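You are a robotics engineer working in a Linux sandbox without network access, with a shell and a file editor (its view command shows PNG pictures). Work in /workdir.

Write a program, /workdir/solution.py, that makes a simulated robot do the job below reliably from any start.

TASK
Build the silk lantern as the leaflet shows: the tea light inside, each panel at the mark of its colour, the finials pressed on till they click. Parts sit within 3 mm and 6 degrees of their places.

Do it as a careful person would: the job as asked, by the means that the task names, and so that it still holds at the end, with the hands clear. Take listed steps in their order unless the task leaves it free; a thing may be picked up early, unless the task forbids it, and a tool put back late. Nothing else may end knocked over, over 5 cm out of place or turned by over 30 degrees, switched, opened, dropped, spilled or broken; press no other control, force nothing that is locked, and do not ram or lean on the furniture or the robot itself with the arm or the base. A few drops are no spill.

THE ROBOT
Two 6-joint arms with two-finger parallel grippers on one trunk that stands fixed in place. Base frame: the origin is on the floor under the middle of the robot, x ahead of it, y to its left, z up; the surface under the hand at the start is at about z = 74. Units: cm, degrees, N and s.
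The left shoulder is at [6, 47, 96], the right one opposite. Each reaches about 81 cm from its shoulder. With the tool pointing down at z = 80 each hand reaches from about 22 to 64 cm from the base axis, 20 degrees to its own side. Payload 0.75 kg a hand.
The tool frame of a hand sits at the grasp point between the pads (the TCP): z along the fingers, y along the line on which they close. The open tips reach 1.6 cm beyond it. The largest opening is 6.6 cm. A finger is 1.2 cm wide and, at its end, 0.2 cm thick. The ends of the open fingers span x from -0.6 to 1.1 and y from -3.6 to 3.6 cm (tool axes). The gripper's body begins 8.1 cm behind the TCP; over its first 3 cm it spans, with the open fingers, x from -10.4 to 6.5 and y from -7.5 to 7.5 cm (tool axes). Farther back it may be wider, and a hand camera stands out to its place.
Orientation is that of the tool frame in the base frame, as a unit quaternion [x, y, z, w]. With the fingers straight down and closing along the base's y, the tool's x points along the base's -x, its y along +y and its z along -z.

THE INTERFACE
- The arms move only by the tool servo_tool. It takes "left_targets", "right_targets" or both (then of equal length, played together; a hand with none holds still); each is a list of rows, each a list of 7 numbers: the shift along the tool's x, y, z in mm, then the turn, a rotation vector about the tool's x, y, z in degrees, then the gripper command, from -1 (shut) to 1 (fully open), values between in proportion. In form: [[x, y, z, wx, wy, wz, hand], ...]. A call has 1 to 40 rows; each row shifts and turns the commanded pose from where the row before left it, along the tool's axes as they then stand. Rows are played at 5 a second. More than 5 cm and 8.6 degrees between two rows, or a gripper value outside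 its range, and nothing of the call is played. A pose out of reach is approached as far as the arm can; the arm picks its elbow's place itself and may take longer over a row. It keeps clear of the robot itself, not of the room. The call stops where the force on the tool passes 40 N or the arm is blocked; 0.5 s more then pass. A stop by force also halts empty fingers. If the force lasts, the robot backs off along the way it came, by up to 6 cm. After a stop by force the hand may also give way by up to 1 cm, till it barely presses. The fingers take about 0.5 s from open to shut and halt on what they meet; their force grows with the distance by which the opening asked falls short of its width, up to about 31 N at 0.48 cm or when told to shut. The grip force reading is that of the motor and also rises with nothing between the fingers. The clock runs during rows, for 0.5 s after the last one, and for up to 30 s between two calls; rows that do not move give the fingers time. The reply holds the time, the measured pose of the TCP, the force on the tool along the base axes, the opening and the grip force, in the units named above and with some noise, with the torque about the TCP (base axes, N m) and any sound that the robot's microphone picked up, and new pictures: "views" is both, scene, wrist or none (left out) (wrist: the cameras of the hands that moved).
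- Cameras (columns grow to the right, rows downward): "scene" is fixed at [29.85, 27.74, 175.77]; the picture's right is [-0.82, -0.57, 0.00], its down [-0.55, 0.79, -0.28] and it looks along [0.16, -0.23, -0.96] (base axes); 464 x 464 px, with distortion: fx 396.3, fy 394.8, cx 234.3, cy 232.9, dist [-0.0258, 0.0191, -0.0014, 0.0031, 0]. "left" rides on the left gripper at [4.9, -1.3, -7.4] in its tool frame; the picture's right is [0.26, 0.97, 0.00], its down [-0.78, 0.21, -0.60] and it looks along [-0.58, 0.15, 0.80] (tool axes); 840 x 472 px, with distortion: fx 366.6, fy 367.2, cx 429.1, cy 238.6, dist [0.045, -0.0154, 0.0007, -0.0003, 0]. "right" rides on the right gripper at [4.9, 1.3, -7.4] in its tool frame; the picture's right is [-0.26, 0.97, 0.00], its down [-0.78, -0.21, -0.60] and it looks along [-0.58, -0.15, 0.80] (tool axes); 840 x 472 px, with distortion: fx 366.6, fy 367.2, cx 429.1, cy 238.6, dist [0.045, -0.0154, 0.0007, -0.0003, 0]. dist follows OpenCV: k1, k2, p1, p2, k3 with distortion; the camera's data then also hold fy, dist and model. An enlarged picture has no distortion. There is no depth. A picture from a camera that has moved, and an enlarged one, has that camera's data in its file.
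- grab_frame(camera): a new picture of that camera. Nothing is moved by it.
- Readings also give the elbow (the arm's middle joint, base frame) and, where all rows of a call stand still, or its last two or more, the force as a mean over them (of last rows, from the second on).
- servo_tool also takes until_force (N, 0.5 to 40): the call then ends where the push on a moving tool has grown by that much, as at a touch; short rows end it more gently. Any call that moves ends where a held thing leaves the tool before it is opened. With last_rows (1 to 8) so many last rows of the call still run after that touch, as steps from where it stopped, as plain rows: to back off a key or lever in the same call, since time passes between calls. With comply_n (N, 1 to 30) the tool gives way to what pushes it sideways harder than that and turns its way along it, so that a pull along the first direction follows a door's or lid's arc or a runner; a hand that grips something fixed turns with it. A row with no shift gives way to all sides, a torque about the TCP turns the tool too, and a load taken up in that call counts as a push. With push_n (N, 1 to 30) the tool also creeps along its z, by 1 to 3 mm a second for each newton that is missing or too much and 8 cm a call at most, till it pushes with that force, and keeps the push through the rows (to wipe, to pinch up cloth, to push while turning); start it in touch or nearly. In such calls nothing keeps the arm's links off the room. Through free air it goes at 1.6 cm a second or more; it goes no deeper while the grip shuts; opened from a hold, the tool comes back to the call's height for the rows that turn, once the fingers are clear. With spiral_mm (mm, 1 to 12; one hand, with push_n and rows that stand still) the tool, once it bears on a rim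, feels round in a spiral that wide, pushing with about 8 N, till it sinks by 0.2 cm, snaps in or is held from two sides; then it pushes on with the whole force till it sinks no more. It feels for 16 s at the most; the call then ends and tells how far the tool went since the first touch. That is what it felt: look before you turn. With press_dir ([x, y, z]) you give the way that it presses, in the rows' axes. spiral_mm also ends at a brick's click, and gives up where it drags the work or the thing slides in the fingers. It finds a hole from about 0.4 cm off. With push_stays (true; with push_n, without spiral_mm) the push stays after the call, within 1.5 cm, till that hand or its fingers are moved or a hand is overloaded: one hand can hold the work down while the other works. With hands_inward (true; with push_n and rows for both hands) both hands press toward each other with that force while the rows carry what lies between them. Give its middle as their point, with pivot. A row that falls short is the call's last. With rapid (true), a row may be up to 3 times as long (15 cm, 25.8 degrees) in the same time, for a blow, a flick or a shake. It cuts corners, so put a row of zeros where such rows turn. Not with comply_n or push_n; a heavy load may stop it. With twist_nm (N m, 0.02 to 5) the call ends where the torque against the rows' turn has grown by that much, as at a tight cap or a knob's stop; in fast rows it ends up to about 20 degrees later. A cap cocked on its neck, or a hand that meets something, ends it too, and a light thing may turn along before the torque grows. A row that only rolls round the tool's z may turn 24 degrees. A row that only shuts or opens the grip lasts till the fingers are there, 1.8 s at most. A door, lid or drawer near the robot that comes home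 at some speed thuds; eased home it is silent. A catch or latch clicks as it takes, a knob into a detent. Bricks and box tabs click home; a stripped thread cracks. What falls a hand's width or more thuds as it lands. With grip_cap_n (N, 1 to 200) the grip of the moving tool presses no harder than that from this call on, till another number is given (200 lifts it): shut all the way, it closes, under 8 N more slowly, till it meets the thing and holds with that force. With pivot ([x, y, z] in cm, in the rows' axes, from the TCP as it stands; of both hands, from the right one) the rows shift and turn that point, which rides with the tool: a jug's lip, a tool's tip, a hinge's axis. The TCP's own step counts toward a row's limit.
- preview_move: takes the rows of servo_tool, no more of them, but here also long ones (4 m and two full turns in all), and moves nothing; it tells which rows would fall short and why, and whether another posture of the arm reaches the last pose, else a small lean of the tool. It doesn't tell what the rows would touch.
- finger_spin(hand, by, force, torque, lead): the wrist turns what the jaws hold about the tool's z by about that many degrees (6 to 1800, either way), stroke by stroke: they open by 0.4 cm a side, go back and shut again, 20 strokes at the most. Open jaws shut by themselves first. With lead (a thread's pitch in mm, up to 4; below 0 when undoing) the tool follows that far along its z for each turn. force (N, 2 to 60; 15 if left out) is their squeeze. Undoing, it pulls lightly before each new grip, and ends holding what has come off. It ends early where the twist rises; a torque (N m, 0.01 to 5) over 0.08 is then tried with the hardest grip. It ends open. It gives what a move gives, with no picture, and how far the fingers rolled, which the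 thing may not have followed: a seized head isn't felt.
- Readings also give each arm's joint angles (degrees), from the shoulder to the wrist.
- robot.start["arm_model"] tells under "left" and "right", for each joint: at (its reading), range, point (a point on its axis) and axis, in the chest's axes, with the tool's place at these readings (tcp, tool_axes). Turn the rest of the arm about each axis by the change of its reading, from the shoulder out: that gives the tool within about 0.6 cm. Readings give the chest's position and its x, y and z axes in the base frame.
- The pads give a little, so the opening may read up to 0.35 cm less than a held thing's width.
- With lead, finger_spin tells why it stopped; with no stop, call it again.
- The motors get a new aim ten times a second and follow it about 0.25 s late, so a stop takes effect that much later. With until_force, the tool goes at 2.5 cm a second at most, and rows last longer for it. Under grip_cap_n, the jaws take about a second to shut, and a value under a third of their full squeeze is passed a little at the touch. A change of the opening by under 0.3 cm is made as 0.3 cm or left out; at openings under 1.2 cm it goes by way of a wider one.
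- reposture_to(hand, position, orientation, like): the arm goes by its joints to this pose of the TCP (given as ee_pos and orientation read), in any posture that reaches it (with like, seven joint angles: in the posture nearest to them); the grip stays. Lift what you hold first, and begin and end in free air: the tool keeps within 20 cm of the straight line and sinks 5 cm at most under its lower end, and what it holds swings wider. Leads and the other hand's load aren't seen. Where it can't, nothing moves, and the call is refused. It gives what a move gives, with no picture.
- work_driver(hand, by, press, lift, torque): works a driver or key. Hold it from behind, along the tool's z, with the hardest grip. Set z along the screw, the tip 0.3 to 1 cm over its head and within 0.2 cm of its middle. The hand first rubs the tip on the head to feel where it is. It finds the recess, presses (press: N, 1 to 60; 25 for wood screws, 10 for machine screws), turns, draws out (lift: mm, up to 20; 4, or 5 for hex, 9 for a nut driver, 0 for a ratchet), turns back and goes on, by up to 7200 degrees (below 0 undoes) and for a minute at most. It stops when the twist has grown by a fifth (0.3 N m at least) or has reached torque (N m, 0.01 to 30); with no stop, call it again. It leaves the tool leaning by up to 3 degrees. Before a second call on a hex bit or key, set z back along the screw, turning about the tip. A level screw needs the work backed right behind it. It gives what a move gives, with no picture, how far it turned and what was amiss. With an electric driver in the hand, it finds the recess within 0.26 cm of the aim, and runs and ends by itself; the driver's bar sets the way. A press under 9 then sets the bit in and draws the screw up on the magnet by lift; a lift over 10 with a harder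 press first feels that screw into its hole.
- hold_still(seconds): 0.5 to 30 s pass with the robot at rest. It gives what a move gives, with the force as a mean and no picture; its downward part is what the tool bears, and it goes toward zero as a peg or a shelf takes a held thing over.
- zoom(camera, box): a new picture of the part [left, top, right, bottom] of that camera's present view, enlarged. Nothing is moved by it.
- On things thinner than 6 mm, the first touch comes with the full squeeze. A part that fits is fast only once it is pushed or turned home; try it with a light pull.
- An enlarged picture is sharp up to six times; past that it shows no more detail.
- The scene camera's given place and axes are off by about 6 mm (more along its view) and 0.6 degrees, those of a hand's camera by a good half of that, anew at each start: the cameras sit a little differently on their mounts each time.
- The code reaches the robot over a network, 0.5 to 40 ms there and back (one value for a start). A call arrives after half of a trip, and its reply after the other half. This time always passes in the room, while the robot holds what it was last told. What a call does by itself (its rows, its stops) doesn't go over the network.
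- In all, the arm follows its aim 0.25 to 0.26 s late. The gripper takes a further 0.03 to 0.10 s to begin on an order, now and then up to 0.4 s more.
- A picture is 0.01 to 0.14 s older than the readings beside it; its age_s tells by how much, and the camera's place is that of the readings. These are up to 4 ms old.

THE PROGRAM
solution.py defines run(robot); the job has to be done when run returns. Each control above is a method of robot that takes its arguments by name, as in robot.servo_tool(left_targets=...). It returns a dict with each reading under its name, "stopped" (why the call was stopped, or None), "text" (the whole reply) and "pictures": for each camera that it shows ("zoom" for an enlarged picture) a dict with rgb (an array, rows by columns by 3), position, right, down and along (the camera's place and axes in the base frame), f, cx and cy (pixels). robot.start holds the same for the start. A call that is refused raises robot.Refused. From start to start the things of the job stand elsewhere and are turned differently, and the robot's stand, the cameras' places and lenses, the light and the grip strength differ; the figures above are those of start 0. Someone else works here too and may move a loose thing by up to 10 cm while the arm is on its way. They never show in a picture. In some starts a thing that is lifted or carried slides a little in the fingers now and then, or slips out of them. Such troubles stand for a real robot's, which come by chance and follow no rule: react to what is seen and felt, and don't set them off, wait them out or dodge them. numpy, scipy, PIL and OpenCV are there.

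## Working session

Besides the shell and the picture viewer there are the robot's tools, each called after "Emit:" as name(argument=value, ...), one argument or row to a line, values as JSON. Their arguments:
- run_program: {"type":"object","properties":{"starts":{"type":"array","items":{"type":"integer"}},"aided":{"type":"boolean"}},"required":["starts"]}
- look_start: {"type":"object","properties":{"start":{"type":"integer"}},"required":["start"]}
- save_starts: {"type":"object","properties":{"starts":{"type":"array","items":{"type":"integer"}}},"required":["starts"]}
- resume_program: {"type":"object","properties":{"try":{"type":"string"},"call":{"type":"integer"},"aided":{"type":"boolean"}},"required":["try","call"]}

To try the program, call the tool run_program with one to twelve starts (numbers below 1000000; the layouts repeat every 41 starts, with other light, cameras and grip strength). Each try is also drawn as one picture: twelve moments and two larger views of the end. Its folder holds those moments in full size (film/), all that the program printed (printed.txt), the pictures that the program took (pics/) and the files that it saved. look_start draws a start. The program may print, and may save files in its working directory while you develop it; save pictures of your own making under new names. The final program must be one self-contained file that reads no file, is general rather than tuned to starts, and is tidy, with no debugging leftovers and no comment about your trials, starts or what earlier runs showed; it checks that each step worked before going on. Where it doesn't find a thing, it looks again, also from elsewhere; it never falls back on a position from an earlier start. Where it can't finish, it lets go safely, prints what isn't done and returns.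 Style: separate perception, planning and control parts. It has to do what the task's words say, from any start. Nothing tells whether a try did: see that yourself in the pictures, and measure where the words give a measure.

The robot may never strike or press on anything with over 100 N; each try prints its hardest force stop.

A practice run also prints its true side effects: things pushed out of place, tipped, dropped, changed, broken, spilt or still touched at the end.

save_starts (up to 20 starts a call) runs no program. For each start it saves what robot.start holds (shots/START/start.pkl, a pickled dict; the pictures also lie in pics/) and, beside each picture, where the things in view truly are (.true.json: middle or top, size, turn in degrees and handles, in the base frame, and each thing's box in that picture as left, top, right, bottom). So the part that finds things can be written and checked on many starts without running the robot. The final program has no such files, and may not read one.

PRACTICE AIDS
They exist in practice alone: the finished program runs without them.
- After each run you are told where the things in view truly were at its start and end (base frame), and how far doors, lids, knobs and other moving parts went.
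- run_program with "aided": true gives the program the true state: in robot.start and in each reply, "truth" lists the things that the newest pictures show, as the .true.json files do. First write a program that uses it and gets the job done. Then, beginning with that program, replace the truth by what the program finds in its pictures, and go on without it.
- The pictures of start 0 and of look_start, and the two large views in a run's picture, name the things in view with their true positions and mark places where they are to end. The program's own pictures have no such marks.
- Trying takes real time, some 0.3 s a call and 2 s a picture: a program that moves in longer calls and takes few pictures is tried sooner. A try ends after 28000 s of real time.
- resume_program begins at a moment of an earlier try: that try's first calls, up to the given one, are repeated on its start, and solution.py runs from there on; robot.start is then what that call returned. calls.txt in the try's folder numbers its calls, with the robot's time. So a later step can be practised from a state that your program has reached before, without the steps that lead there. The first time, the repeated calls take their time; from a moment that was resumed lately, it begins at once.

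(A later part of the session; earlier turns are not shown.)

```bash
cd /workdir && cat src/f_planning.py
```

```text
# =============================================================================
# Planning
# =============================================================================

class Trouble(Exception):
    """A step did not go as planned."""


DOWN = np.diag([-1., 1, -1])


def grasp(point, tilt, depth):
    """A tool pose that closes along a thing's y, with `point` on the pads, `depth` from their tips.

    A positive tilt puts the camera on the hand's high side.
    """
    rotation = turn(EY * tilt * DEG) @ DOWN
    return pose_of(point - rotation @ (Gripper.PAD_MIDDLE, 0, Gripper.TIP - depth), rotation)


def backed(pose, distance):
    """A tool pose drawn back along the fingers."""
    return pose @ pose_of(-EZ * distance)


def raised(poses, height):
    return pose_of(EZ * height) @ poses


def both_ways(*tilts):
    return sorted({*tilts, *(-tilt for tilt in tilts)})


# Per kind of part: its width in the grip, the opening to take it with, the lift that frees it,
# how far above its seat it first meets the lantern, and its grasps with what each costs in sight.
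Handling = namedtuple("Handling", "width opening lift entry play grasps")
HANDLING = {
    "base": Handling(.6, 2.6, 1., 0, 0,
                     [(flat_pose(ROD_SPOT, ROD_SPOT, 0, k * np.pi / 4) @ grasp(EZ * z, tilt, .6), z / 4)
                      for z in (9, 12.2) for k in range(8) for tilt in (-25, 0, 15, 30, 45)]),
    "light": Handling(3.8, 5.4, 1.5, PLATE_TOP - RECESS, .1,
                      [(grasp(EZ * 1.3, tilt, .65), 0) for tilt in both_ways(0, 10, 20, 30)]),
    "post": Handling(2.2, 4.2, 1.5, ROD_TOP - SEAT, .07,
                     [(grasp(EZ * 8.2, tilt, .9), max(0, -8 - tilt, tilt - 20) / 15)
                      for tilt in both_ways(0, 8, 15, 22, 30, 38, 46, 90)]),
    "panel": Handling(.3, 2.4, 2.5, POST_HEIGHT, .06,
                      [(grasp(np.array([x, 0, 8.3]), tilt, .8), (x + 2) / 5 + max(0, -tilt) / 20)
                       for x in (-2, -1, 0, 1, 2) for tilt in both_ways(0, 10, 20, 30, 40)]),
    "frame": Handling(3.0, 4.4, 1.5, ROD_TOP - SEAT - POST_HEIGHT, .07,
                      [(grasp(np.array([0, y, .5]), tilt, .35), abs(tilt) / 20)
                       for y in (5.1, -5.1) for tilt in both_ways(0, 10, 20, 30)]),
    "finial": Handling(1.8, 3.2, 1.5, ROD_TOP - SEAT - POST_HEIGHT - FRAME_THICK, .07,
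                       [(grasp(EZ * .9, tilt, .65 - min(abs(tilt), 45) / 300), max(0, -tilt) / 40)
                        for tilt in both_ways(0, 10, 20, 32, 45, 60, 90)])}
HOVER, APPROACH = 4.5, 2.


class Obstacles:
    """Solid boxes and the table, for measuring how much room is left around a set of balls."""

    def __init__(self, solids):
        frames = np.array([pose @ pose_of(centre) for boxes, pose in solids for centre, _ in boxes])
        self.centres, self.axes = frames[:, :3, 3], frames[:, :3, :3]
        self.halves = np.concatenate([boxes[:, 1] for boxes, _ in solids])

    def room(self, balls, pose):
        points, radii = carry(pose, balls[:, :3]), balls[:, 3]
        low, high = points.min(axis=0) - 4, points.max(axis=0) + 4
        extent = np.einsum("nij,nj->ni", np.abs(self.axes), self.halves)
        near = np.all((self.centres + extent > low) & (self.centres - extent < high), axis=1)
        outside = np.abs((points - self.centres[near, None]) @ self.axes[near]) - self.halves[near, None]
        distances = norm(np.maximum(outside, 0), axis=2) + np.minimum(outside.max(axis=2), 0)
        return min(np.min(distances - radii, initial=3), np.min(points[:, 2] - radii) - TABLE)


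# One carry: the arm, the turn under which the thing is taken, the grasp, the pose to bring it to,
# which of the goals that is (None for a stop on the way), and the cost of all that is still to do.
Leg = namedtuple("Leg", "limb variant grasp target goal cost")


class Planner:
    """Chooses where to look from, how to take and bring the parts, and the ways between."""

    RELAY, TRAIL = 4., 24.
    CLEAR_HEIGHT = TABLE + 15.5

    def __init__(self, scene, eyes):
        self.scene, self.eyes, self.stands = scene, eyes, {}

    @staticmethod
    def strain(limb, tools):
        """Grows as the joints near their limits, and is infinite beyond them."""
        margin = limb.kinematics.margin(limb.joints_for(tools))
        return np.where(margin > 0, np.exp(-np.abs(margin) / (7 * DEG)), np.inf)

    def effort(self, limb, tools, rise):
        """The cost of working at tool poses, from which the hand has to rise and to draw back."""
        tilt = np.arccos(np.clip(-tools[..., 2, 2], -1, 1))
        cost, down = np.full(tilt.shape, np.inf), tilt < 56 * DEG
        tools = tools[down]
        cost[down] = (tilt[down] / (30 * DEG)) ** 2 + np.max(
            [self.strain(limb, poses) for poses in (tools, raised(tools, rise), backed(tools, HOVER))], axis=0)
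        return cost

    def hand_fits(self, obstacles, tool, opening, rise):
        balls = Gripper.balls(opening)
        poses = [tool, *(backed(tool, back) for back in (1.5, 3, HOVER)),
                 *(raised(tool, height) for height in np.arange(rise, 0, -2.5))]
        return all(obstacles.room(balls, pose) > 0 for pose in poses)

    # ---- Carrying -------------------------------------------------------------------------------

    def room_on_table(self, but):
        """For each cell of the table, the distance to the nearest one that may not be bare."""
        cells, bare = table_grid(self.eyes.CELL), self.eyes.bare_table()
        for thing in sorted(self.scene.known(), key=lambda thing: thing is not but):
            if thing.parent is None:
                outline = (carry(thing.pose(), thing.shape.point)[:, 1::-1] - cells[0, 0, 1::-1]) / self.eyes.CELL
                hull = cv2.convexHull(np.round(outline).astype(np.int32))
                cv2.fillConvexPoly(bare, hull, int(thing is but))
                if thing is but:
                    cv2.polylines(bare, [hull], True, 1, 5)
        return cells, cv2.distanceTransform(np.pad(bare, 1), cv2.DIST_L2, 5)[1:-1, 1:-1] * self.eyes.CELL

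    def stops(self, thing):
        """Poses on the bare table at which a thing can be set down to be taken anew."""
        if thing.kind == "panel":
            return []
        cells, room = self.room_on_table(thing)
        points = cells[room > 2 + np.abs(thing.shape.point[:, :2]).max() * 1.4]
        reaches = np.array([norm((points - limb.kinematics.shoulder)[:, :2], axis=1) for limb in self.scene.limbs.values()])
        points = points[np.argsort(np.abs(reaches.min(axis=0) - 47) + .15 * norm(points - thing.centre(), axis=1))]
        yaws = [0] if thing.shape.round else np.arange(3) * np.pi / 6
        return [flat_pose(*point, yaw) for point in points[distinct(points, 7, 14)] for yaw in yaws]

    def carrying(self, thing, goals, direct=False):
        """The next leg of the best way to bring a thing to one of the goal poses."""
        scene, handling, symmetries = self.scene, HANDLING[thing.kind], thing.shape.symmetries
        limbs, holder = list(scene.limbs.values()), scene.holder(thing)
        grasps, handicaps = map(list, zip(*handling.grasps))
        if holder:
            grasps.append(inverse(thing.local))
            handicaps.append(handicaps[np.argmin([norm(each - grasps[-1]) for each in grasps[:-1]])])
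        places = np.array([thing.pose(), *goals, *([] if direct else self.stops(thing))])
        is_goal = (np.arange(len(places)) > 0) & (np.arange(len(places)) <= len(goals))
        rises = np.where(is_goal, handling.entry + APPROACH, handling.lift)
        tools = (places[:, None] @ symmetries)[:, :, None] @ np.array(grasps)
        costs = np.array([[self.effort(limb, *place) for place in zip(tools, rises)] for limb in limbs])
        costs[:, is_goal] += handicaps
        if holder:
            costs[..., -1][[limb is not holder for limb in limbs]] = costs[:, 0] = np.inf
            costs[limbs.index(holder), 0, 0, -1] = 0
        obstacles, cleared = Obstacles(scene.solids(but=(thing, *limbs))), set()
        while True:
            least = costs.min(axis=2)
            legs = (least[:, :, None] + least[:, None]).transpose(1, 2, 0, 3).reshape(len(places), len(places), -1)
            to_go, prices = np.where(is_goal, 0, np.inf), legs.min(axis=2)
            for _ in range(2):
                to_go = np.where(is_goal, 0, self.RELAY + np.min(prices + to_go, axis=1))
            to_go[0] = np.inf
            cost, here, ends = np.min(prices[0] + to_go), 0, []
            if not np.isfinite(cost):
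                raise Trouble(f"no way to bring the {thing.name} to its place")
            while not is_goal[here]:
                there = np.argmin(prices[here] + to_go)
                arm, hold = divmod(legs[here, there].argmin(), len(grasps))
                ends += [(arm, place, costs[arm, place, :, hold].argmin(), hold) for place in (here, there)]
                here = there
            for end in ends[bool(holder):]:
                if end not in cleared and not self.hand_fits(obstacles, tools[end[1:]], handling.opening, rises[end[1]]):
                    costs[:, end[1], end[2], end[3]] = np.inf
                    break
                cleared.add(end)
            else:
                (arm, _, variant, hold), (_, place, turned, _) = ends[:2]
                return Leg(limbs[arm], symmetries[variant], grasps[hold], places[place] @ symmetries[turned],
                           place - 1 if is_goal[place] else None, cost)

    # ---- The place of the base ------------------------------------------------------------------

    def awkwardness(self, bases):
        """For poses of the base, what it would cost to put the remaining posts and panels in."""
        scene, total = self.scene, np.zeros(len(bases))
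        for things in (scene.posts, list(scene.panels.values())):
            loose = [thing for thing in things if thing.known and not scene.is_seated(thing)]
            if loose:
                handling, middle = HANDLING[loose[0].kind], np.mean([thing.centre() for thing in loose], axis=0)
                limb = min(scene.limbs.values(), key=lambda limb: norm(limb.kinematics.shoulder - middle))
                grasps, handicaps = map(np.array, zip(*handling.grasps))
                holds = (np.array(scene.free_seats(loose[0].kind))[:, None] @ loose[0].shape.symmetries[:4])[:, :, None] @ grasps
                for k, base in enumerate(bases):
                    costs = self.effort(limb, base @ holds, handling.entry + APPROACH) + handicaps
                    beyond = norm(((base @ holds[:, 0, 0])[:, :3, 3] - limb.kinematics.shoulder)[:, :2], axis=1) - 55
                    total[k] += np.minimum(costs.min(axis=(1, 2)), 9 + beyond).sum()
        return total

    def trails(self, corner, count):
        """Random ways of one rod with two straight legs each, and how the base would trail behind it."""
        base, rng = self.scene.base.pose(), self.eyes.rng
        rod = carry(base, SEATS["post"][corner][:3, 3])[:2]
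        ends = rng.uniform((22, -18), (base[0, 3] + 8, 20), (count, 2))
        bends = (rod + ends) / 2 + rng.normal(size=(count, 2)) * rng.uniform(0, 5, (count, 1))
        rods = np.concatenate([np.linspace(rod + 0 * ends, bends, 10, endpoint=False), np.linspace(bends, ends, 11)])
        headings = [np.full(count, np.arctan2(*(rod - base[:2, 3])[::-1]))]
        for dx, dy in np.diff(rods, axis=0).transpose(0, 2, 1):
            headings.append(headings[-1] + (np.cos(headings[-1]) * dy - np.sin(headings[-1]) * dx) / self.TRAIL)
        headings = np.array(headings)[..., None]
        centres = rods - ROD_SPOT * 2 ** .5 * np.concatenate([np.cos(headings), np.sin(headings)], axis=-1)
        cloud = np.concatenate([centres, headings - headings[0] + yaw_of(base)], axis=-1).transpose(1, 0, 2)
        return flat_poses(cloud.reshape(-1, 3), TABLE).reshape(count, -1, 4, 4)

    def sliding(self):
        """How to drag the base by a rod to where the arms reach it better, or None.

        The leg comes with the shifts of the hand along the way.
        """
        scene, handling, (cells, room) = self.scene, HANDLING["base"], self.room_on_table(self.scene.base)
        limbs, start = list(scene.limbs.values()), scene.base.pose()
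        rim = at_height(np.linspace(square(7.4), np.roll(square(7.4), 1, 0), 6, endpoint=False).reshape(-1, 2), 0)
        options = []
        for corner in range(4):
            ways = self.trails(corner, 1500)
            outlines = rim @ ways[..., :2, :3].swapaxes(-1, -2) + ways[..., None, :2, 3]
            index = np.clip(np.round((outlines - cells[0, 0, :2]) / self.eyes.CELL), 0, np.array(room.shape) - 1).astype(int)
            space = room[index[..., 0], index[..., 1]].min(axis=2)
            fine = np.flatnonzero((space.min(axis=1) >= min(1.2, space[0, 0])) & (space[:, -1] > 1.4))
            fine = fine[np.argsort(ways[fine, -1, 0, 3] + .5 * np.abs(ways[fine, -1, 1, 3]))]
            ends = np.c_[ways[fine, -1, :2, 3], 12 * ways[fine, -1, :2, 0]]
            options += [(corner, ways[k], space[k, -1]) for k in fine[distinct(ends, 1.3, 70)]]
        costs = self.awkwardness([way[-1] for _, way, _ in options]) + [1 / space for *_, space in options]
        present, obstacles = self.awkwardness([start])[0], Obstacles(scene.solids(but=limbs))
        grasps, handicaps = map(np.array, zip(*handling.grasps))
        for k in np.argsort(costs)[:np.sum(costs < present - 1.5)]:
            corner, way, _ = options[k]
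            shifts = (way @ SEATS["post"][corner] - start @ SEATS["post"][corner]) * np.outer((1, 1, 0, 0), (0, 0, 0, 1))
            tools = start @ QUARTERS[corner] @ grasps
            prices = np.array([self.effort(limb, tools + shifts[::5, None], HOVER).max(axis=0) + handicaps for limb in limbs])
            for arm, hold in zip(*np.unravel_index(np.argsort(prices, axis=None), prices.shape)):
                if np.isfinite(prices[arm, hold]) and self.hand_fits(obstacles, tools[hold], handling.opening, 0):
                    return Leg(limbs[arm], QUARTERS[corner], grasps[hold], way[-1], None, costs[k]), shifts[:, :3, 3]
        return None

    # ---- Ways -----------------------------------------------------------------------------------

    def load(self, limb, gap):
        """Balls around a hand and what it holds, in the tool frame, and what is in their way."""
        held, balls = self.scene.held(limb), [Gripper.balls(gap)]
        for thing in held:
            lining = np.vstack([box_balls(centre, half, .9, .2) for centre, half in thing.shape.boxes])
            balls.append(np.c_[carry(thing.local, lining[:, :3]), lining[:, 3]])
        return np.vstack(balls), Obstacles(self.scene.solids(but=(limb, *held)))

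    def lifts(self, limb, joints, balls):
        """Postures above the given one, the first being itself, each with its lowest point."""
        tool, postures = limb.tool_at(joints), [joints]
        inward = limb.kinematics.shoulder - tool[:3, 3]
        inward = np.r_[inward[:2], 0] / norm(inward[:2])
        amounts = np.arange(0, 16, 1.)
        for height in (3, 6, 9, 12, 15, 19):
            high = raised(tool, height)
            for poses in ([shifted(high, inward * amount) for amount in amounts],
                          [nudged(high, np.r_[0, 0, 0, np.cross(EZ, inward) * amount / 20]) for amount in amounts]):
                solutions = limb.joints_for(np.array(poses))
                fine = np.flatnonzero(limb.kinematics.margin(solutions) > 0)
                if len(fine) and not np.allclose(solutions[fine[0]], postures[-1]):
                    postures.append(solutions[fine[0]])
        return [(posture, np.min(carry(limb.tool_at(posture), balls[:, :3])[:, 2])) for posture in postures]

    def route(self, limb, goal, gap):
        """Joint postures that lead clear of everything to a tool pose, high up if it is far."""
        start, end = limb.joints, limb.joints_for(goal)
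        if not limb.kinematics.margin(end) > -6 * DEG:
            raise Trouble("out of reach")
        balls, obstacles = self.load(limb, gap)
        ends = [(pose[:3, 3], obstacles.room(balls, pose)) for pose in (limb.tool.pose(), goal)]

        def length(a, b):
            step = step_between(limb.tool_at(a), limb.tool_at(b))
            return norm(step[:3]) + 10 * np.abs(b - a).max()

        shortfalls = {}

        def shortfall(a, b):
            if (a.tobytes(), b.tobytes()) not in shortfalls:
                poses = [limb.tool_at(joints) for joints in np.linspace(a, b, 2 + int(length(a, b) / 1.2))]
                shortfalls[a.tobytes(), b.tobytes()] = max(
                    min(1.5, *(room - .15 + .2 * norm(pose[:3, 3] - point) for point, room in ends))
                    - obstacles.room(balls, pose) for pose in poses)
            return shortfalls[a.tobytes(), b.tobytes()]

        options = []
        for (first, low1), (second, low2) in itertools.product(*(self.lifts(limb, joints, balls) for joints in (start, end))):
            span = norm((limb.tool_at(first) - limb.tool_at(second))[:2, 3])
            lowness = max(0, self.CLEAR_HEIGHT - low1) + max(0, self.CLEAR_HEIGHT - low2)
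            cost = length(start, first) + length(first, second) + length(second, end) + lowness * np.clip(span / 4 - 1, 0, 3)
            options.append((cost, [start, first, second, end]))
        options = [way for _, way in sorted(options, key=lambda option: option[0])][:60]
        for tolerance in (0, .5, 1.):
            for way in options:
                if all(shortfall(way[k], way[k + 1]) <= tolerance for k in (0, 2, 1)):
                    return [b for a, b in zip(way, way[1:]) if a is not b]
        raise Trouble("no clear way")

    # ---- Viewpoints -----------------------------------------------------------------------------

    def standpoints(self, limb):
        """Tool poses in reach, high above the table."""
        if limb.name not in self.stands:
            poses = np.array([
                pose_of(limb.kinematics.shoulder * (1, 1, 0)) @ spin(EZ, -limb.kinematics.side * bearing * DEG)
                @ pose_of((radius, 0, z)) @ spin(EY, -tilt * DEG) @ pose_of(rotation=DOWN)
                for bearing in range(-4, 70, 9) for radius in range(26, 63, 6) for z in (94, 101) for tilt in (0, 22)])
            poses = (poses[:, None] @ np.array([spin(EZ, k * np.pi / 6) for k in range(12)])).reshape(-1, 4, 4)
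            fine = (self.strain(limb, poses) < .5) & (poses[:, 0, 3] > 22) & (poses[:, 0, 3] < 58)
            self.stands[limb.name] = poses[fine]
        return self.stands[limb.name]

    def sight(self, limb, tools, points):
        """How well each point is seen from each tool pose with the hand open, from 0 to 1."""
        cameras, lens = tools @ limb.camera.local, self.eyes.lenses[limb.name]
        rays = (points - cameras[:, None, :3, 3]).astype(np.float32)
        local, distances = rays @ cameras[:, :3, :3].astype(np.float32), norm(rays, axis=2)
        shown = lens.shows(lens.project(local)) & (local[..., 2] > 3)
        return shown * (rays[..., 2] / distances) ** 2 / (1 + (distances / 38) ** 4)

    def viewpoint(self, limb, points, weights, used):
        """The tool pose with the best sight of the weighted points that differs from those used."""
        tools = self.standpoints(limb)
        worth = np.concatenate([self.sight(limb, part, points) @ weights for part in np.array_split(tools, 8)])
        joints = limb.joints_for(tools)
        worth /= 1 + .06 * np.abs(joints - limb.joints).max(axis=1)
        for view in used:
            if view.limb is limb:
                apart = norm((joints - view.joints) * [2, 2, 2, 1, 1, .5], axis=1)
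                worth *= 1 - .6 * np.exp(-(apart / .5) ** 2)
        return tools[worth.argmax()], worth.max()

    def outlook(self, limb, worker, tools, points):
        """A pose from which one hand watches some points while the other works at them, or None."""
        lens, middle = self.eyes.lenses[limb.name], points.mean(axis=0)
        home = np.arctan2(*(limb.kinematics.shoulder - middle)[1::-1])
        aim = spin(EX, np.arctan2(100 - lens.centre[1], lens.focal[1]))
        cameras = np.array([
            pose_of(middle) @ spin(EZ, home + bearing * DEG) @ spin(EY, -rise * DEG) @ pose_of(EX * distance)
            @ spin(EY, -np.pi / 2) for bearing in range(-90, 91, 18) for rise in (25, 38, 50) for distance in (19, 24, 30)])
        rolls = np.array([spin(EZ, k * np.pi / 6) @ aim for k in range(12)])
        stands = np.concatenate([[limb.tool.pose()], (cameras[:, None] @ rolls).reshape(-1, 4, 4) @ inverse(limb.camera.local)])
        stands = stands[(self.strain(limb, stands) < .6) & ((stands[:, 1, 3] - middle[1]) * limb.kinematics.side > 7)]
        eyes = (stands @ limb.camera.local)[:, :3, 3]
        rays, own = middle - eyes, middle - (tools[0] @ worker.camera.local)[:3, 3]
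        worth = norm(np.cross(rays, own), axis=1) / norm(own) / norm(rays, axis=1) ** 1.6
        travel = np.abs(limb.joints_for(stands) - limb.joints).max(axis=1)
        worth *= (self.sight(limb, stands, points) > 0).mean(axis=1) ** 2 / (1 + .1 * travel + .5 * (travel > 1e-3))
        solids = self.scene.solids(but=(limb, worker, *self.scene.held(worker)))
        solids += [(Gripper.boxes(worker.gap), tool) for tool in tools]
        obstacles, balls = Obstacles(solids), Gripper.balls(Gripper.OPEN)
        for k in np.argsort(-worth)[:200]:
            hidden = np.any([blocked(carry(inverse(pose), eyes[k]), carry(inverse(pose), points), boxes, 0)
                             for boxes, pose in solids], axis=0)
            if hidden.mean() < .3 and obstacles.room(balls, stands[k]) > 2.5:
                return stands[k]
        return None
```

```bash
cd /workdir && cat src/g_control.py; cat dev/mk.sh dev/rec.py
```

```text
# =============================================================================
# Control
# =============================================================================

class Arm:
    """Moves one arm. Each joint is commanded ahead of its goal by what its friction holds back."""

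    # How far the command leads each joint while that moves down and while it moves up.
    LEADS = np.array([[-.18, -2.3, -.6, -.07, -.27, -.1], [.18, 0, .3, .07, .2, .1]]) * DEG

    def __init__(self, robot, scene, limb):
        self.robot, self.scene, self.limb = robot, scene, limb
        self.leads, self.senses = self.LEADS.copy(), np.zeros(6, int)
        self.opening, self.command, self.clicked = Gripper.OPEN, limb.joints, False

    def synchronise(self):
        """Makes the robot's commanded pose a known one."""
        kinematics, self.command = self.limb.kinematics, self.limb.joints
        pose = kinematics.tool(self.command)
        self.scene.read(self.robot.reposture_to(
            hand=self.limb.name, position=pose[:3, 3].tolist(),
            orientation=Rotation.from_matrix(pose[:3, :3]).as_quat().tolist(),
            like=kinematics.to_readings(self.command).tolist()))

    def lead(self, joints):
        lead = self.leads[self.senses, range(6)]
        reach = norm(self.limb.kinematics.wrist(self.limb.kinematics.tool(joints))[:2])
        lead[1] -= (reach - 50) * (.045, .015)[self.senses[1]] * DEG
        return lead

    def play(self, commands, **options):
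        """Sends joint commands as rows. The reply to the last call is returned."""
        kinematics, steps = self.limb.kinematics, []
        for before, after in zip([self.command, *commands], commands):
            size = np.abs(step_between(kinematics.tool(before), kinematics.tool(after)))
            count = 1 + int(max(norm(size[:3]) / 4.7, norm(size[3:]) / (8.2 * DEG)))
            steps += list(np.linspace(before, after, count + 1)[1:])
        for first in range(0, len(steps), 40):
            rows = []
            for joints in steps[first:first + 40]:
                step = inverse(kinematics.tool(self.command)) @ kinematics.tool(joints)
                rows.append(np.r_[10 * step[:3, 3], rotvec(step[:3, :3]) / DEG,
                                  2 * self.opening / Gripper.OPEN - 1].tolist())
                self.command = joints
            reply = self.robot.servo_tool(**{self.limb.name + "_targets": rows}, **options)
            self.scene.read(reply)
            self.clicked |= "click" in reply["text"].lower()
            if reply["stopped"]:
                self.synchronise()
                break
        return reply

    def follow(self, path, carry_on=False, **options):
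        """Takes the joints along a path, one posture a row. False if the move was stopped.

        To carry on is to keep the present lead in every joint that does not turn back.
        """
        before = turning_points = self.limb.joints
        commands, bias = [], carry_on * (self.command - before - self.lead(before))
        for joints in path:
            ahead = (joints - turning_points) * (2 * self.senses - 1)
            reverse = ahead < -.05 * DEG
            self.senses = np.where(reverse, 1 - self.senses, self.senses)
            turning_points = np.where(reverse | (ahead > 0), joints, turning_points)
            bias = np.where(reverse, 0, bias)
            commands.append(joints + self.lead(joints) + bias)
        if self.play(commands, **options)["stopped"]:
            return False
        error = self.command - self.limb.joints - self.lead(self.limb.joints)
        error = .6 * np.clip(error, -.6 * DEG, .6 * DEG) * ((self.limb.joints - before) * (2 * self.senses - 1) > .15 * DEG)
        self.leads[self.senses, range(6)] += error
        self.leads[1 - self.senses, range(6)] += error / 2
        return True

    @staticmethod
    def eased(seconds):
        """The parts of a move that are done after each row, with a soft start and end."""
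        count = max(1, int(np.ceil(5 * seconds)))
        times = np.arange(1, count + 1) / count
        return (times + 3 * times * times * (3 - 2 * times)) / 4

    def travel(self, postures, speed=13.):
        """Goes through joint postures, pausing at each of them."""
        path, here = [], self.limb.joints
        for posture in postures:
            step = step_between(self.limb.tool_at(here), self.limb.tool_at(posture))
            seconds = .4 + max(norm(step[:3]) / speed, np.abs(posture - here).max() / (30 * DEG))
            path += [here + part * (posture - here) for part in self.eased(seconds)] + [posture]
            here = posture
        if not self.follow(path):
            raise Trouble("the arm met something on its way")

    def glide(self, goal, speed=4., **options):
        """Moves the tool in a straight line. False if the move was stopped."""
        start = self.limb.tool.pose()
        step = step_between(start, goal)
        parts = self.eased(.2 + (norm(step[:3]) + 10 * norm(step[3:])) / speed)
        path = self.limb.joints_for(np.array([nudged(start, part * step) for part in parts]))
        if np.isnan(path).any():
            raise Trouble("out of reach")
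        return self.follow(path, **options)

    def creep(self, node, step):
        """Moves what rides with the tool by a small step; shoulder and elbow do not turn back."""
        limb, weights = self.limb, np.array([10, 10, 1.5, 60, 60, 60])
        tool, jacobian = limb.kinematics.chain(limb.joints + limb.offsets)
        bounds = np.outer((-1., 1.), np.ones(6))
        bounds[1 - self.senses[1:3], (1, 2)] = 0
        change = lsq_linear(weights[:, None] * lever((node.pose() - tool)[:3, 3]) @ jacobian, weights * step, bounds).x
        if not self.follow([limb.joints + part * change for part in (.5, 1)], carry_on=True):
            raise Trouble("the hand met something")

    def settle(self, node, goal, tolerance):
        """Brings what rides with the tool to a little above a pose, in steps that all go down.

        Friction lets each step end a little off, so steps are made until one ends well.
        The height that is left is returned.
        """
        for attempt in range(18):
            error = step_between(node.pose(), goal)
            height, miss = -error[2], norm(error[:2]) + 2 * norm(error[3:])
            self.note("settle", np.r_[error[:3] * 10, error[3:] / DEG].round(1), self.senses)
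            if miss < tolerance * (1 + attempt / 12) and -.05 < height < 1.1:
                return height
            if height < .3:
                for rise in (APPROACH, 1.):
                    self.glide(self.limb.above(goal @ inverse(node.pose()) @ self.limb.tool.pose(), rise))
            else:
                self.creep(node, error + np.r_[0, 0, np.clip(height - .3, .1, 1.), 0, 0, 0])
        raise Trouble("the hand does not settle")

    def stroke(self, depth, speed=1., **options):
        """Moves the command straight down, and tells how far the tool has followed."""
        limb, start = self.limb, self.limb.tool.pose()
        count = 1 + int(abs(depth) / speed * 5)
        path = limb.joints_for(np.array([raised(start, -depth * k / count) for k in range(1, count + 1)]))
        self.play(self.command + path - limb.joints, **options)
        return (start - limb.tool.pose())[2, 3]

    def note(self, *words):
        pass

    def grip(self, opening, **options):
        self.opening = opening
        self.play([self.command] * 2, **options)

    def picture(self):
        return self.play([self.command], views="wrist")["pictures"][self.limb.name]
#!/bin/bash
# mk.sh STATE|- STEPS : builds a development solution.py
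cd /workdir
cat src/*.py dev/rec.py > solution.py
cat >> solution.py <<EOT

def run(robot):
    r=REC[0]=Recorder(robot);hooks()
    try:
        if '$1'=='-':
            b=Builder(r);sc=b.scene
            b.search([sc.base,sc.frame,*sc.panels.values(),sc.light,*sc.posts,*sc.finials,*sc.boards]);checkpoint(b,'survey')
            b.site_base();checkpoint(b,'slid')
        else:b=restore('/workdir/runs/$1.pkl')
        for _ in range($2):
            step=b.next_step()
            if not step:break
            b.mount(*step);checkpoint(b,step[0][0].name)
    except Exception:traceback.print_exc(file=open('notes.txt','a'));print('EXC')
    finally:r.save()
EOT
python -c "import solution"

import pickle, time, os, io, traceback
class Recorder:
    """Development wrapper: logs every call with its pictures."""
    def __init__(s,robot):
        s.r=robot; s.Refused=robot.Refused; s.start=robot.start; s.log=[]; s.keep('start',{},robot.start); s.t0=time.time(); s.inside=0; s.first=0; s.npic=0
    def keep(s,name,kw,rep):
        d={k:v for k,v in rep.items() if k!='pictures'}
        d['pictures']={c:{**{k:v for k,v in p.items() if k!='rgb'},'png':cv2.imencode('.png',p['rgb'][:,:,::-1],[cv2.IMWRITE_PNG_COMPRESSION,1])[1]} for c,p in rep.get('pictures',{}).items()}
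        s.log.append((name,kw,d)); s.last=d
    def __getattr__(s,name):
        def call(**kw):
            t=time.time(); rep=getattr(s.r,name)(**kw); rep['real']=time.time()-t; s.inside+=rep['real']; s.keep(name,kw,rep); s.npic+=len(rep.get('pictures',{}))
            if rep.get('stopped'):say('STOPPED',rep['stopped'])
            extra=[l for l in rep['text'].split('\n') if not l.startswith(('t:','left','right','chest','stopped'))]
            if extra:say('TEXT',*extra)
            return rep
        return call
    def count(s):return s.first+len(s.log)-1
    def save(s):
        pickle.dump(s.log,open('log.pkl','wb')); print('calls',s.count(),'pictures',s.npic,'t',s.last.get('t'),'real %.0f s, in calls %.0f s'%(time.time()-s.t0,s.inside))
REC=[None]
def say(*w):
    r=REC[0]
    with open('notes.txt','a') as f:print('%d t%s'%(r.count(),r.last.get('t')) if r else '',*[np.array2string(x,precision=2,suppress_small=True,max_line_width=200).replace('\n','') if isinstance(x,np.ndarray) else round(float(x),2) if isinstance(x,float) else x for x in w],file=f)
class Saver(pickle.Pickler):
    def persistent_id(s,o):
        if isinstance(o,Recorder):return ('robot',)
        if isinstance(o,type) and globals().get(o.__name__) is o and o is not Rotation:return ('class',o.__name__)
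    def reducer_override(s,o):
        if type(o).__name__=='View':
            d={k:v for k,v in vars(o).items() if k not in('linear','distances')};d['distances']=None
            return copyreg.__newobj__,(type(o),),d
        return NotImplemented
import copyreg
class Loader(pickle.Unpickler):
    def persistent_load(s,p):return REC[0] if p[0]=='robot' else globals()[p[1]]
def checkpoint(b,tag):
    n=REC[0].count();say('CHECKPOINT',tag)
    with open('state_%d.pkl'%n,'wb') as f:Saver(f).dump(b)
def restore(path):
    b=Loader(open(path,'rb')).load()
    for v in [*b.views,*b.eyes.lenses.values()]:v.linear=(65535*(np.arange(256)/255)**2.2).astype(np.uint16)[v.rgb]
    for v in b.eyes.lenses.values():
        if not hasattr(v,'reference'):v.reference=(cv2.transform(v.log_rgb(),FEATURES)-v.colour)[0,0].astype(np.float32)
    if REC[0]:REC[0].first=int(path.split('_')[-1][:-4])
    return b
def overlay(eyes,view,thing,fitter,fit):
    if not getattr(eyes,'tracing',0):return
    sc=eyes.scene;cam=view.limb.camera
    if not hasattr(view,'canvas'):view.canvas=view.rgb[:,:,::-1].copy();view.number=REC[0].count()
    if fit:
        fitter.refine(fit.pose,fit.pose,np.eye(6)*1e-10)
        for p,h in zip(*fitter.debug[:2]):cv2.circle(view.canvas,tuple(np.round(p*16).astype(int).tolist()),12,(0,255,0) if h>.4 else (0,0,255),-1,cv2.LINE_AA,4)
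        e=step_between(thing.pose(),cam.pose()@fit.pose)
        say('  fit',thing.name,'m %.2f seen %.0f like %.2f sur %.0f'%(fit.matched,fit.seen,fitter.likeness(fit.pose[None],True)[0][0],sc.surprise(cam,thing,fit)),np.r_[e[:3]*10,e[3:]/DEG].round(1))
    else:say('  fit',thing.name,'none')
    cv2.imwrite('fit_%04d.jpg'%view.number,view.canvas)
def hooks():
    Builder.note=Arm.note=lambda s,*w:say(*w);Eyes.note=overlay;track=Eyes.track
    def traced(s,*a,**k):
        s.tracing=1
        try:return track(s,*a,**k)
        finally:s.tracing=0
    Eyes.track=traced
def truth_of(name):
    return [t for t in REC[0].last.get('truth',[]) if name in t['name']]
```

```bash
cd /workdir && cat src/h_task.py
```

```text
# =============================================================================
# Task
# =============================================================================

class Builder:
    """Does the job. What is to be done next always follows from what is known of the scene."""

    def __init__(self, robot):
        self.scene = Scene(robot.start)
        self.eyes = Eyes(self.scene)
        self.planner = Planner(self.scene, self.eyes)
        self.arms = {limb: Arm(robot, self.scene, limb) for limb in self.scene.limbs.values()}
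        self.views, self.parked = [], set()
        for limb, arm in self.arms.items():
            self.eyes.view(limb, robot.start["pictures"][limb.name])
        for arm in self.arms.values():
            arm.synchronise()

    def note(self, *words):
        pass

    # ---- Moving and looking ---------------------------------------------------------------------

    def other(self, limb):
        return next(each for each in self.arms if each is not limb)

    def apart(self, limb, goal):
        """Whether the other hand is well off to its own side of a pose."""
        return (goal - self.other(limb).tool.pose())[1, 3] * limb.kinematics.side > 22

    def go(self, limb, goal, watched=False):
        """Takes a hand to a pose by a clear way, once the other hand is aside."""
        other = self.other(limb)
        if not (watched or self.apart(limb, goal)):
            self.park(other)
        self.parked.discard(limb)
        self.arms[limb].travel(self.planner.route(limb, goal, limb.gap))

    def park(self, limb):
        if limb not in self.parked:
            aside = pose_of((30, 44 * limb.kinematics.side, 102), DOWN)
            self.arms[limb].travel(self.planner.route(limb, aside, limb.gap))
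            self.parked.add(limb)

    def snap(self, limb):
        self.views = [*self.views[-11:], self.eyes.view(limb, self.arms[limb].picture())]
        return self.views[-1]

    def look(self, limb, *things):
        """Takes a picture and refines the poses of things; one that is not there is forgotten."""
        view = self.snap(limb)
        verdicts = [self.eyes.track(view, thing) for thing in things]
        for thing, verdict in zip(things, verdicts):
            if verdict is False:
                thing.known, self.views = False, [view]
                raise Trouble(f"the {thing.name} is not where it was")
        return verdicts

    def search(self, things):
        """Looks around until all of these things are found."""
        scene, planner = self.scene, self.planner
        points = table_grid(2., TABLE + 3).reshape(-1, 3)
        prior = np.exp(-((points[:, 0] - 46) / 22) ** 4 - ((points[:, 1] + 2) / 44) ** 4)
        unseen, hunches, limbs = np.ones(len(points)), [], list(self.arms)
        for attempt in range(8):
            missing = [thing for thing in things if not thing.known]
            if not missing:
                return
            limbs.sort(key=lambda limb: limb in self.parked)
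            interest = prior * (1 - .9 * self.eyes.bare_table()[::4, ::4].ravel())
            for hunch in hunches:
                interest += 10 * np.exp(-(norm((points - hunch)[:, :2], axis=1) / 2.5) ** 2) / np.sqrt(unseen + .01)
            for limb in limbs:
                own = interest / (1 + np.exp(-(points[:, 1] * limb.kinematics.side + 6) / 4))
                if hunches and own @ unseen < .3 * interest @ unseen:
                    continue
                self.arms[limb].grip(Gripper.OPEN)
                for _ in range(2 if attempt else 4):
                    tool = planner.viewpoint(limb, points, own * unseen, self.views)[0]
                    self.go(limb, tool)
                    self.snap(limb)
                    unseen *= 1 - .65 * planner.sight(limb, tool[None], points)[0]
            hunches = []
            for shape in dict.fromkeys(thing.shape for thing in missing):
                hunches += self.eyes.find([thing for thing in missing if thing.shape is shape], self.views)
            self.note("search", attempt, [thing.name for thing in things if not thing.known], np.round(hunches))
        raise Trouble("not found: " + ", ".join(thing.name for thing in things if not thing.known))

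    # ---- Taking and letting go ------------------------------------------------------------------

    def close_in(self, thing, leg):
        """Brings the open fingers around a thing, looking at it on the way, and shuts them."""
        limb, arm, handling = leg.limb, self.arms[leg.limb], HANDLING[thing.kind]
        hold = leg.variant @ leg.grasp
        planned = thing.pose() @ hold
        arm.grip(handling.opening)
        self.go(limb, backed(planned, HOVER))
        for rise in (2., .7):
            self.look(limb, thing)
            drift = step_between(planned, thing.pose() @ hold)
            self.note("drift", drift[:3].round(2), (drift[3:] / DEG).round(1))
            if norm(drift[:3]) > 1.2 or norm(drift[3:]) > 12 * DEG:
                arm.glide(backed(planned, HOVER))
                raise Trouble(f"the {thing.name} lies otherwise than it seemed")
            if not arm.glide(limb.above(thing.pose() @ hold, rise), carry_on=rise < 1):
                raise Trouble("the hand met something")
        for _ in range(3):
            error = step_between(limb.tool.pose(), thing.pose() @ hold)
            self.note("close", np.r_[error[:3] * 10, error[3:] / DEG].round(1))
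            if error[2] > -.12:
                break
            arm.creep(limb.tool, error)
        arm.grip(0)
        self.note("gap", limb.gap)
        if not -.5 < limb.gap - handling.width < .35:
            self.let_go(limb, handling.opening)
            thing.loosen(thing.slack)
            raise Trouble(f"the fingers missed the {thing.name}")

    def let_go(self, limb, opening):
        arm = self.arms[limb]
        arm.grip(opening)
        arm.glide(backed(limb.tool.pose(), HOVER), speed=6)

    def take(self, thing, leg):
        limb = leg.limb
        self.close_in(thing, leg)
        local = inverse(limb.tool.pose()) @ thing.pose() @ leg.variant
        pads = pose_of((Gripper.PAD_MIDDLE, 0, Gripper.TIP - .7))
        squared = inverse(leg.grasp)
        error = step_between(pads, local @ inverse(squared) @ pads)
        self.note("held", np.r_[error[:3] * 10, error[3:] / DEG].round(1))
        local = nudged(pads, error * (1, 0, 1, 0, 1, 0)) @ inverse(pads) @ squared
        offset = (local - pads)[:3, 3]
        thing.put(limb.tool, local, doubt((.1, .03, .1), (1, 2, 1), offset), doubt((.3, .03, .4), (2, 8, 2), offset))
        self.views = []
        self.arms[limb].glide(raised(limb.tool.pose(), HANDLING[thing.kind].lift + .5), speed=3)
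        self.check_hold(thing, limb)

    def check_hold(self, thing, limb):
        if limb.gap < HANDLING[thing.kind].width - .5:
            thing.known = False
            raise Trouble(f"the {thing.name} has slipped out of the fingers")

    def slide_base(self, leg, shifts):
        base, limb, arm = self.scene.base, leg.limb, self.arms[leg.limb]
        self.close_in(base, leg)
        tool = limb.tool.pose()
        tools = [shifted(tool, shift + EZ * .3) for shift in (shifts[0], *shifts, shifts[-1])]
        arm.follow(limb.joints_for(np.array([between(a, b, part) for a, b in zip(tools, tools[1:]) for part in (.5, 1)])))
        arm.glide(shifted(tool, shifts[-1]))
        offset = (leg.target - limb.tool.pose())[:3, 3] * (1, 1, 0)
        base.put(None, leg.target, doubt((.5, .5, .02), (.1, .1, 8), offset), base.slack)
        self.views = []
        self.let_go(limb, Gripper.OPEN)
        self.look(limb, base)
        self.note("slid", step_between(leg.target, base.pose()))

    def site_base(self):
        for _ in range(3):
            plan = self.planner.sliding()
            if not plan:
                break
            self.note("slide", plan[0].limb.name, plan[0].target[:2, 3], yaw_of(plan[0].target) / DEG, plan[0].cost)
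            self.slide_base(*plan)

    # ---- Putting in -----------------------------------------------------------------------------

    def set_down(self, thing, leg):
        limb, arm = leg.limb, self.arms[leg.limb]
        self.go(limb, limb.above(leg.target @ inverse(thing.local), APPROACH + .5))
        self.check_hold(thing, limb)
        self.look(limb, thing)
        arm.glide(limb.above(leg.target @ inverse(thing.local), 1.2))
        left = arm.settle(thing, raised(leg.target, .1), .3)
        self.note("down", left, arm.stroke(left + .3))
        pose = thing.pose()
        thing.put(None, flat_pose(*pose[:2, 3], TABLE, yaw_of(pose)), doubt((.2, .2, .1), (.2, .2, 3)),
                  doubt((.4, .4, .1), (.2, .2, 5)))
        self.views = []
        self.let_go(limb, HANDLING[thing.kind].opening)

    def neighbours(self, thing, seat):
        """The posts between which a panel goes."""
        return [post for post in self.scene.posts if thing.kind == "panel" and self.scene.is_seated(post)
                and norm((post.local - seat)[:2, 3]) < 6]

    def mouth(self, thing, seat):
        """The pose at which a part first meets the lantern."""
        pose, posts = raised(self.scene.base.pose() @ seat, HANDLING[thing.kind].entry), self.neighbours(thing, seat)
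        if len(posts) < 2:
            return pose
        grooves = [carry(inverse(pose) @ post.pose(), [carry(quarter, (.9, 0, z)) for quarter in QUARTERS for z in (0, POST_HEIGHT)])
                   for post in posts]
        a, b = (points[norm(points, axis=1).argmin()] for points in grooves)
        return pose @ flat_pose(*(a + b)[:2] / 2, 0, np.arctan((a - b)[1] / (a - b)[0]))

    def jostle(self, thing):
        """After a touch, the base and the part in the fingers may lie a little otherwise."""
        self.scene.base.loosen(doubt((.08, .08, 0), (0, 0, .5)))
        thing.loosen(.05 * thing.slack)

    def post_watch(self, thing, limb, seat):
        """Sets the free hand where its camera sees a part go in, if that is of use and can be done."""
        watcher, mouth = self.other(limb), self.mouth(thing, seat)
        tools = [raised(mouth, height) @ inverse(thing.local) for height in (0, 5, -HANDLING[thing.kind].entry)]
        rim = thing.shape.point[thing.shape.point[:, 2] < 2.5]
        stand = None if thing.kind == "light" else self.planner.outlook(
            watcher, limb, tools, carry(raised(mouth, 1.), rim[::len(rim) // 20]))
        if stand is None:
            self.park(watcher)
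            return []
        self.note("watch", stand[:3, 3], stand[:3, 2])
        if norm(stand - watcher.tool.pose()) > 1e-6:
            self.arms[watcher].grip(Gripper.OPEN)
            self.go(watcher, stand)
        return [watcher]

    def thread(self, thing, limb, seat):
        """Gets a held part started on its rods, in its grooves or in its recess."""
        arm, base = self.arms[limb], self.scene.base
        watchers = self.post_watch(thing, limb, seat)
        self.go(limb, limb.above(self.mouth(thing, seat) @ inverse(thing.local), APPROACH + .5), watched=True)
        for attempt in range(8):
            self.check_hold(thing, limb)
            if not attempt:
                self.look(limb, base, *self.neighbours(thing, seat), thing)
            arm.glide(limb.above(self.mouth(thing, seat) @ inverse(thing.local), 1.3))
            for watcher in (*watchers, limb):
                self.look(watcher, base, *self.neighbours(thing, seat), thing)
            mouth = self.mouth(thing, seat)
            left = arm.settle(thing, raised(mouth, .15), HANDLING[thing.kind].play)
            arm.stroke(left + .15 + .5)
            error = step_between(mouth, thing.pose())
            self.note("thread", np.r_[error[:3] * 10, error[3:] / DEG].round(1), limb.force)
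            if error[2] < -.25:
                return
            arm.glide(limb.above(mouth @ inverse(thing.local), APPROACH + .5))
            self.jostle(thing)
        raise Trouble(f"the {thing.name} does not go in")

    def put_in(self, thing, limb, seat):
        arm, base, handling = self.arms[limb], self.scene.base, HANDLING[thing.kind]
        self.thread(thing, limb, seat)
        goal = raised(self.mouth(thing, seat), -handling.entry)
        if handling.entry > 2:
            arm.glide(raised(goal, .8) @ inverse(thing.local), speed=2.5, carry_on=True, until_force=25)
            error = step_between(goal, thing.pose())
            self.note("lowered", np.r_[error[:3] * 10, error[3:] / DEG].round(1), limb.force)
        arm.stroke((thing.pose() - goal)[2, 3] + .25)
        error = step_between(goal, thing.pose())
        self.note("seated", np.r_[error[:3] * 10, error[3:] / DEG].round(1), limb.force)
        if thing.kind == "finial":
            arm.clicked = False
            for _ in range(6):
                arm.stroke(.3)
                self.note("press", (thing.pose() - goal)[2, 3], limb.force, arm.clicked)
                if arm.clicked:
                    break
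        self.jostle(thing)
        thing.put(base, seat, doubt((.05, .05, .05), (.3, .3, 0 if thing.shape.round else 2)), doubt((.1, .1, .4), (1.5, 1.5, 3)))
        self.views = []
        self.let_go(limb, handling.opening)
        self.look(limb, base, thing)
        self.note("truth", [(t["centre"], t["yaw"], t["tilt"]) for t in truth_of(thing.name) if norm(t["centre"][:2] - thing.centre()[:2]) < 3])
        self.note("result", thing.name, np.array(self.scene.offset(thing, seat)) / (.1, DEG))

    def mount(self, things, seat):
        """Brings one of several like parts to a seat."""
        scene = self.scene
        for _ in range(4):
            plans = []
            for thing in [thing for thing in things if scene.holder(thing)] or things:
                try:
                    plans.append((self.planner.carrying(thing, [scene.base.pose() @ seat]), thing))
                except Trouble:
                    pass
            if not plans:
                raise Trouble(f"no way to bring a {things[0].name} to its place")
            leg, thing = min(plans, key=lambda plan: plan[0].cost)
            self.note("PLAN", thing.name, thing.centre(), leg.limb.name, "tilt", np.arcsin(leg.grasp[0, 2]) / -DEG, leg.grasp[:3, 3], leg.goal, leg.cost)
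            if not scene.holder(thing):
                self.take(thing, leg)
                leg = self.planner.carrying(thing, [scene.base.pose() @ seat])
            if leg.goal is not None:
                return self.put_in(thing, leg.limb, inverse(scene.base.pose()) @ leg.target)
            self.set_down(thing, leg)

    def next_step(self):
        """The parts and the seat that the leaflet names next, or None when all is built."""
        scene, colours = self.scene, self.eyes.mark_colours()
        for things in ([scene.light], scene.posts, list(scene.panels.values()), [scene.frame], scene.finials):
            kind, loose = things[0].kind, [thing for thing in things if not scene.is_seated(thing)]
            if kind == "panel" and loose:
                panel = min(loose, key=lambda panel: panel.centre()[0])
                return [panel], SEATS[kind][colours.index(panel.name.split()[0])]
            if loose:
                return loose, max(scene.free_seats(kind), key=lambda seat: (scene.base.pose() @ seat)[:2, 3] @ (1, 1))
        return None
```

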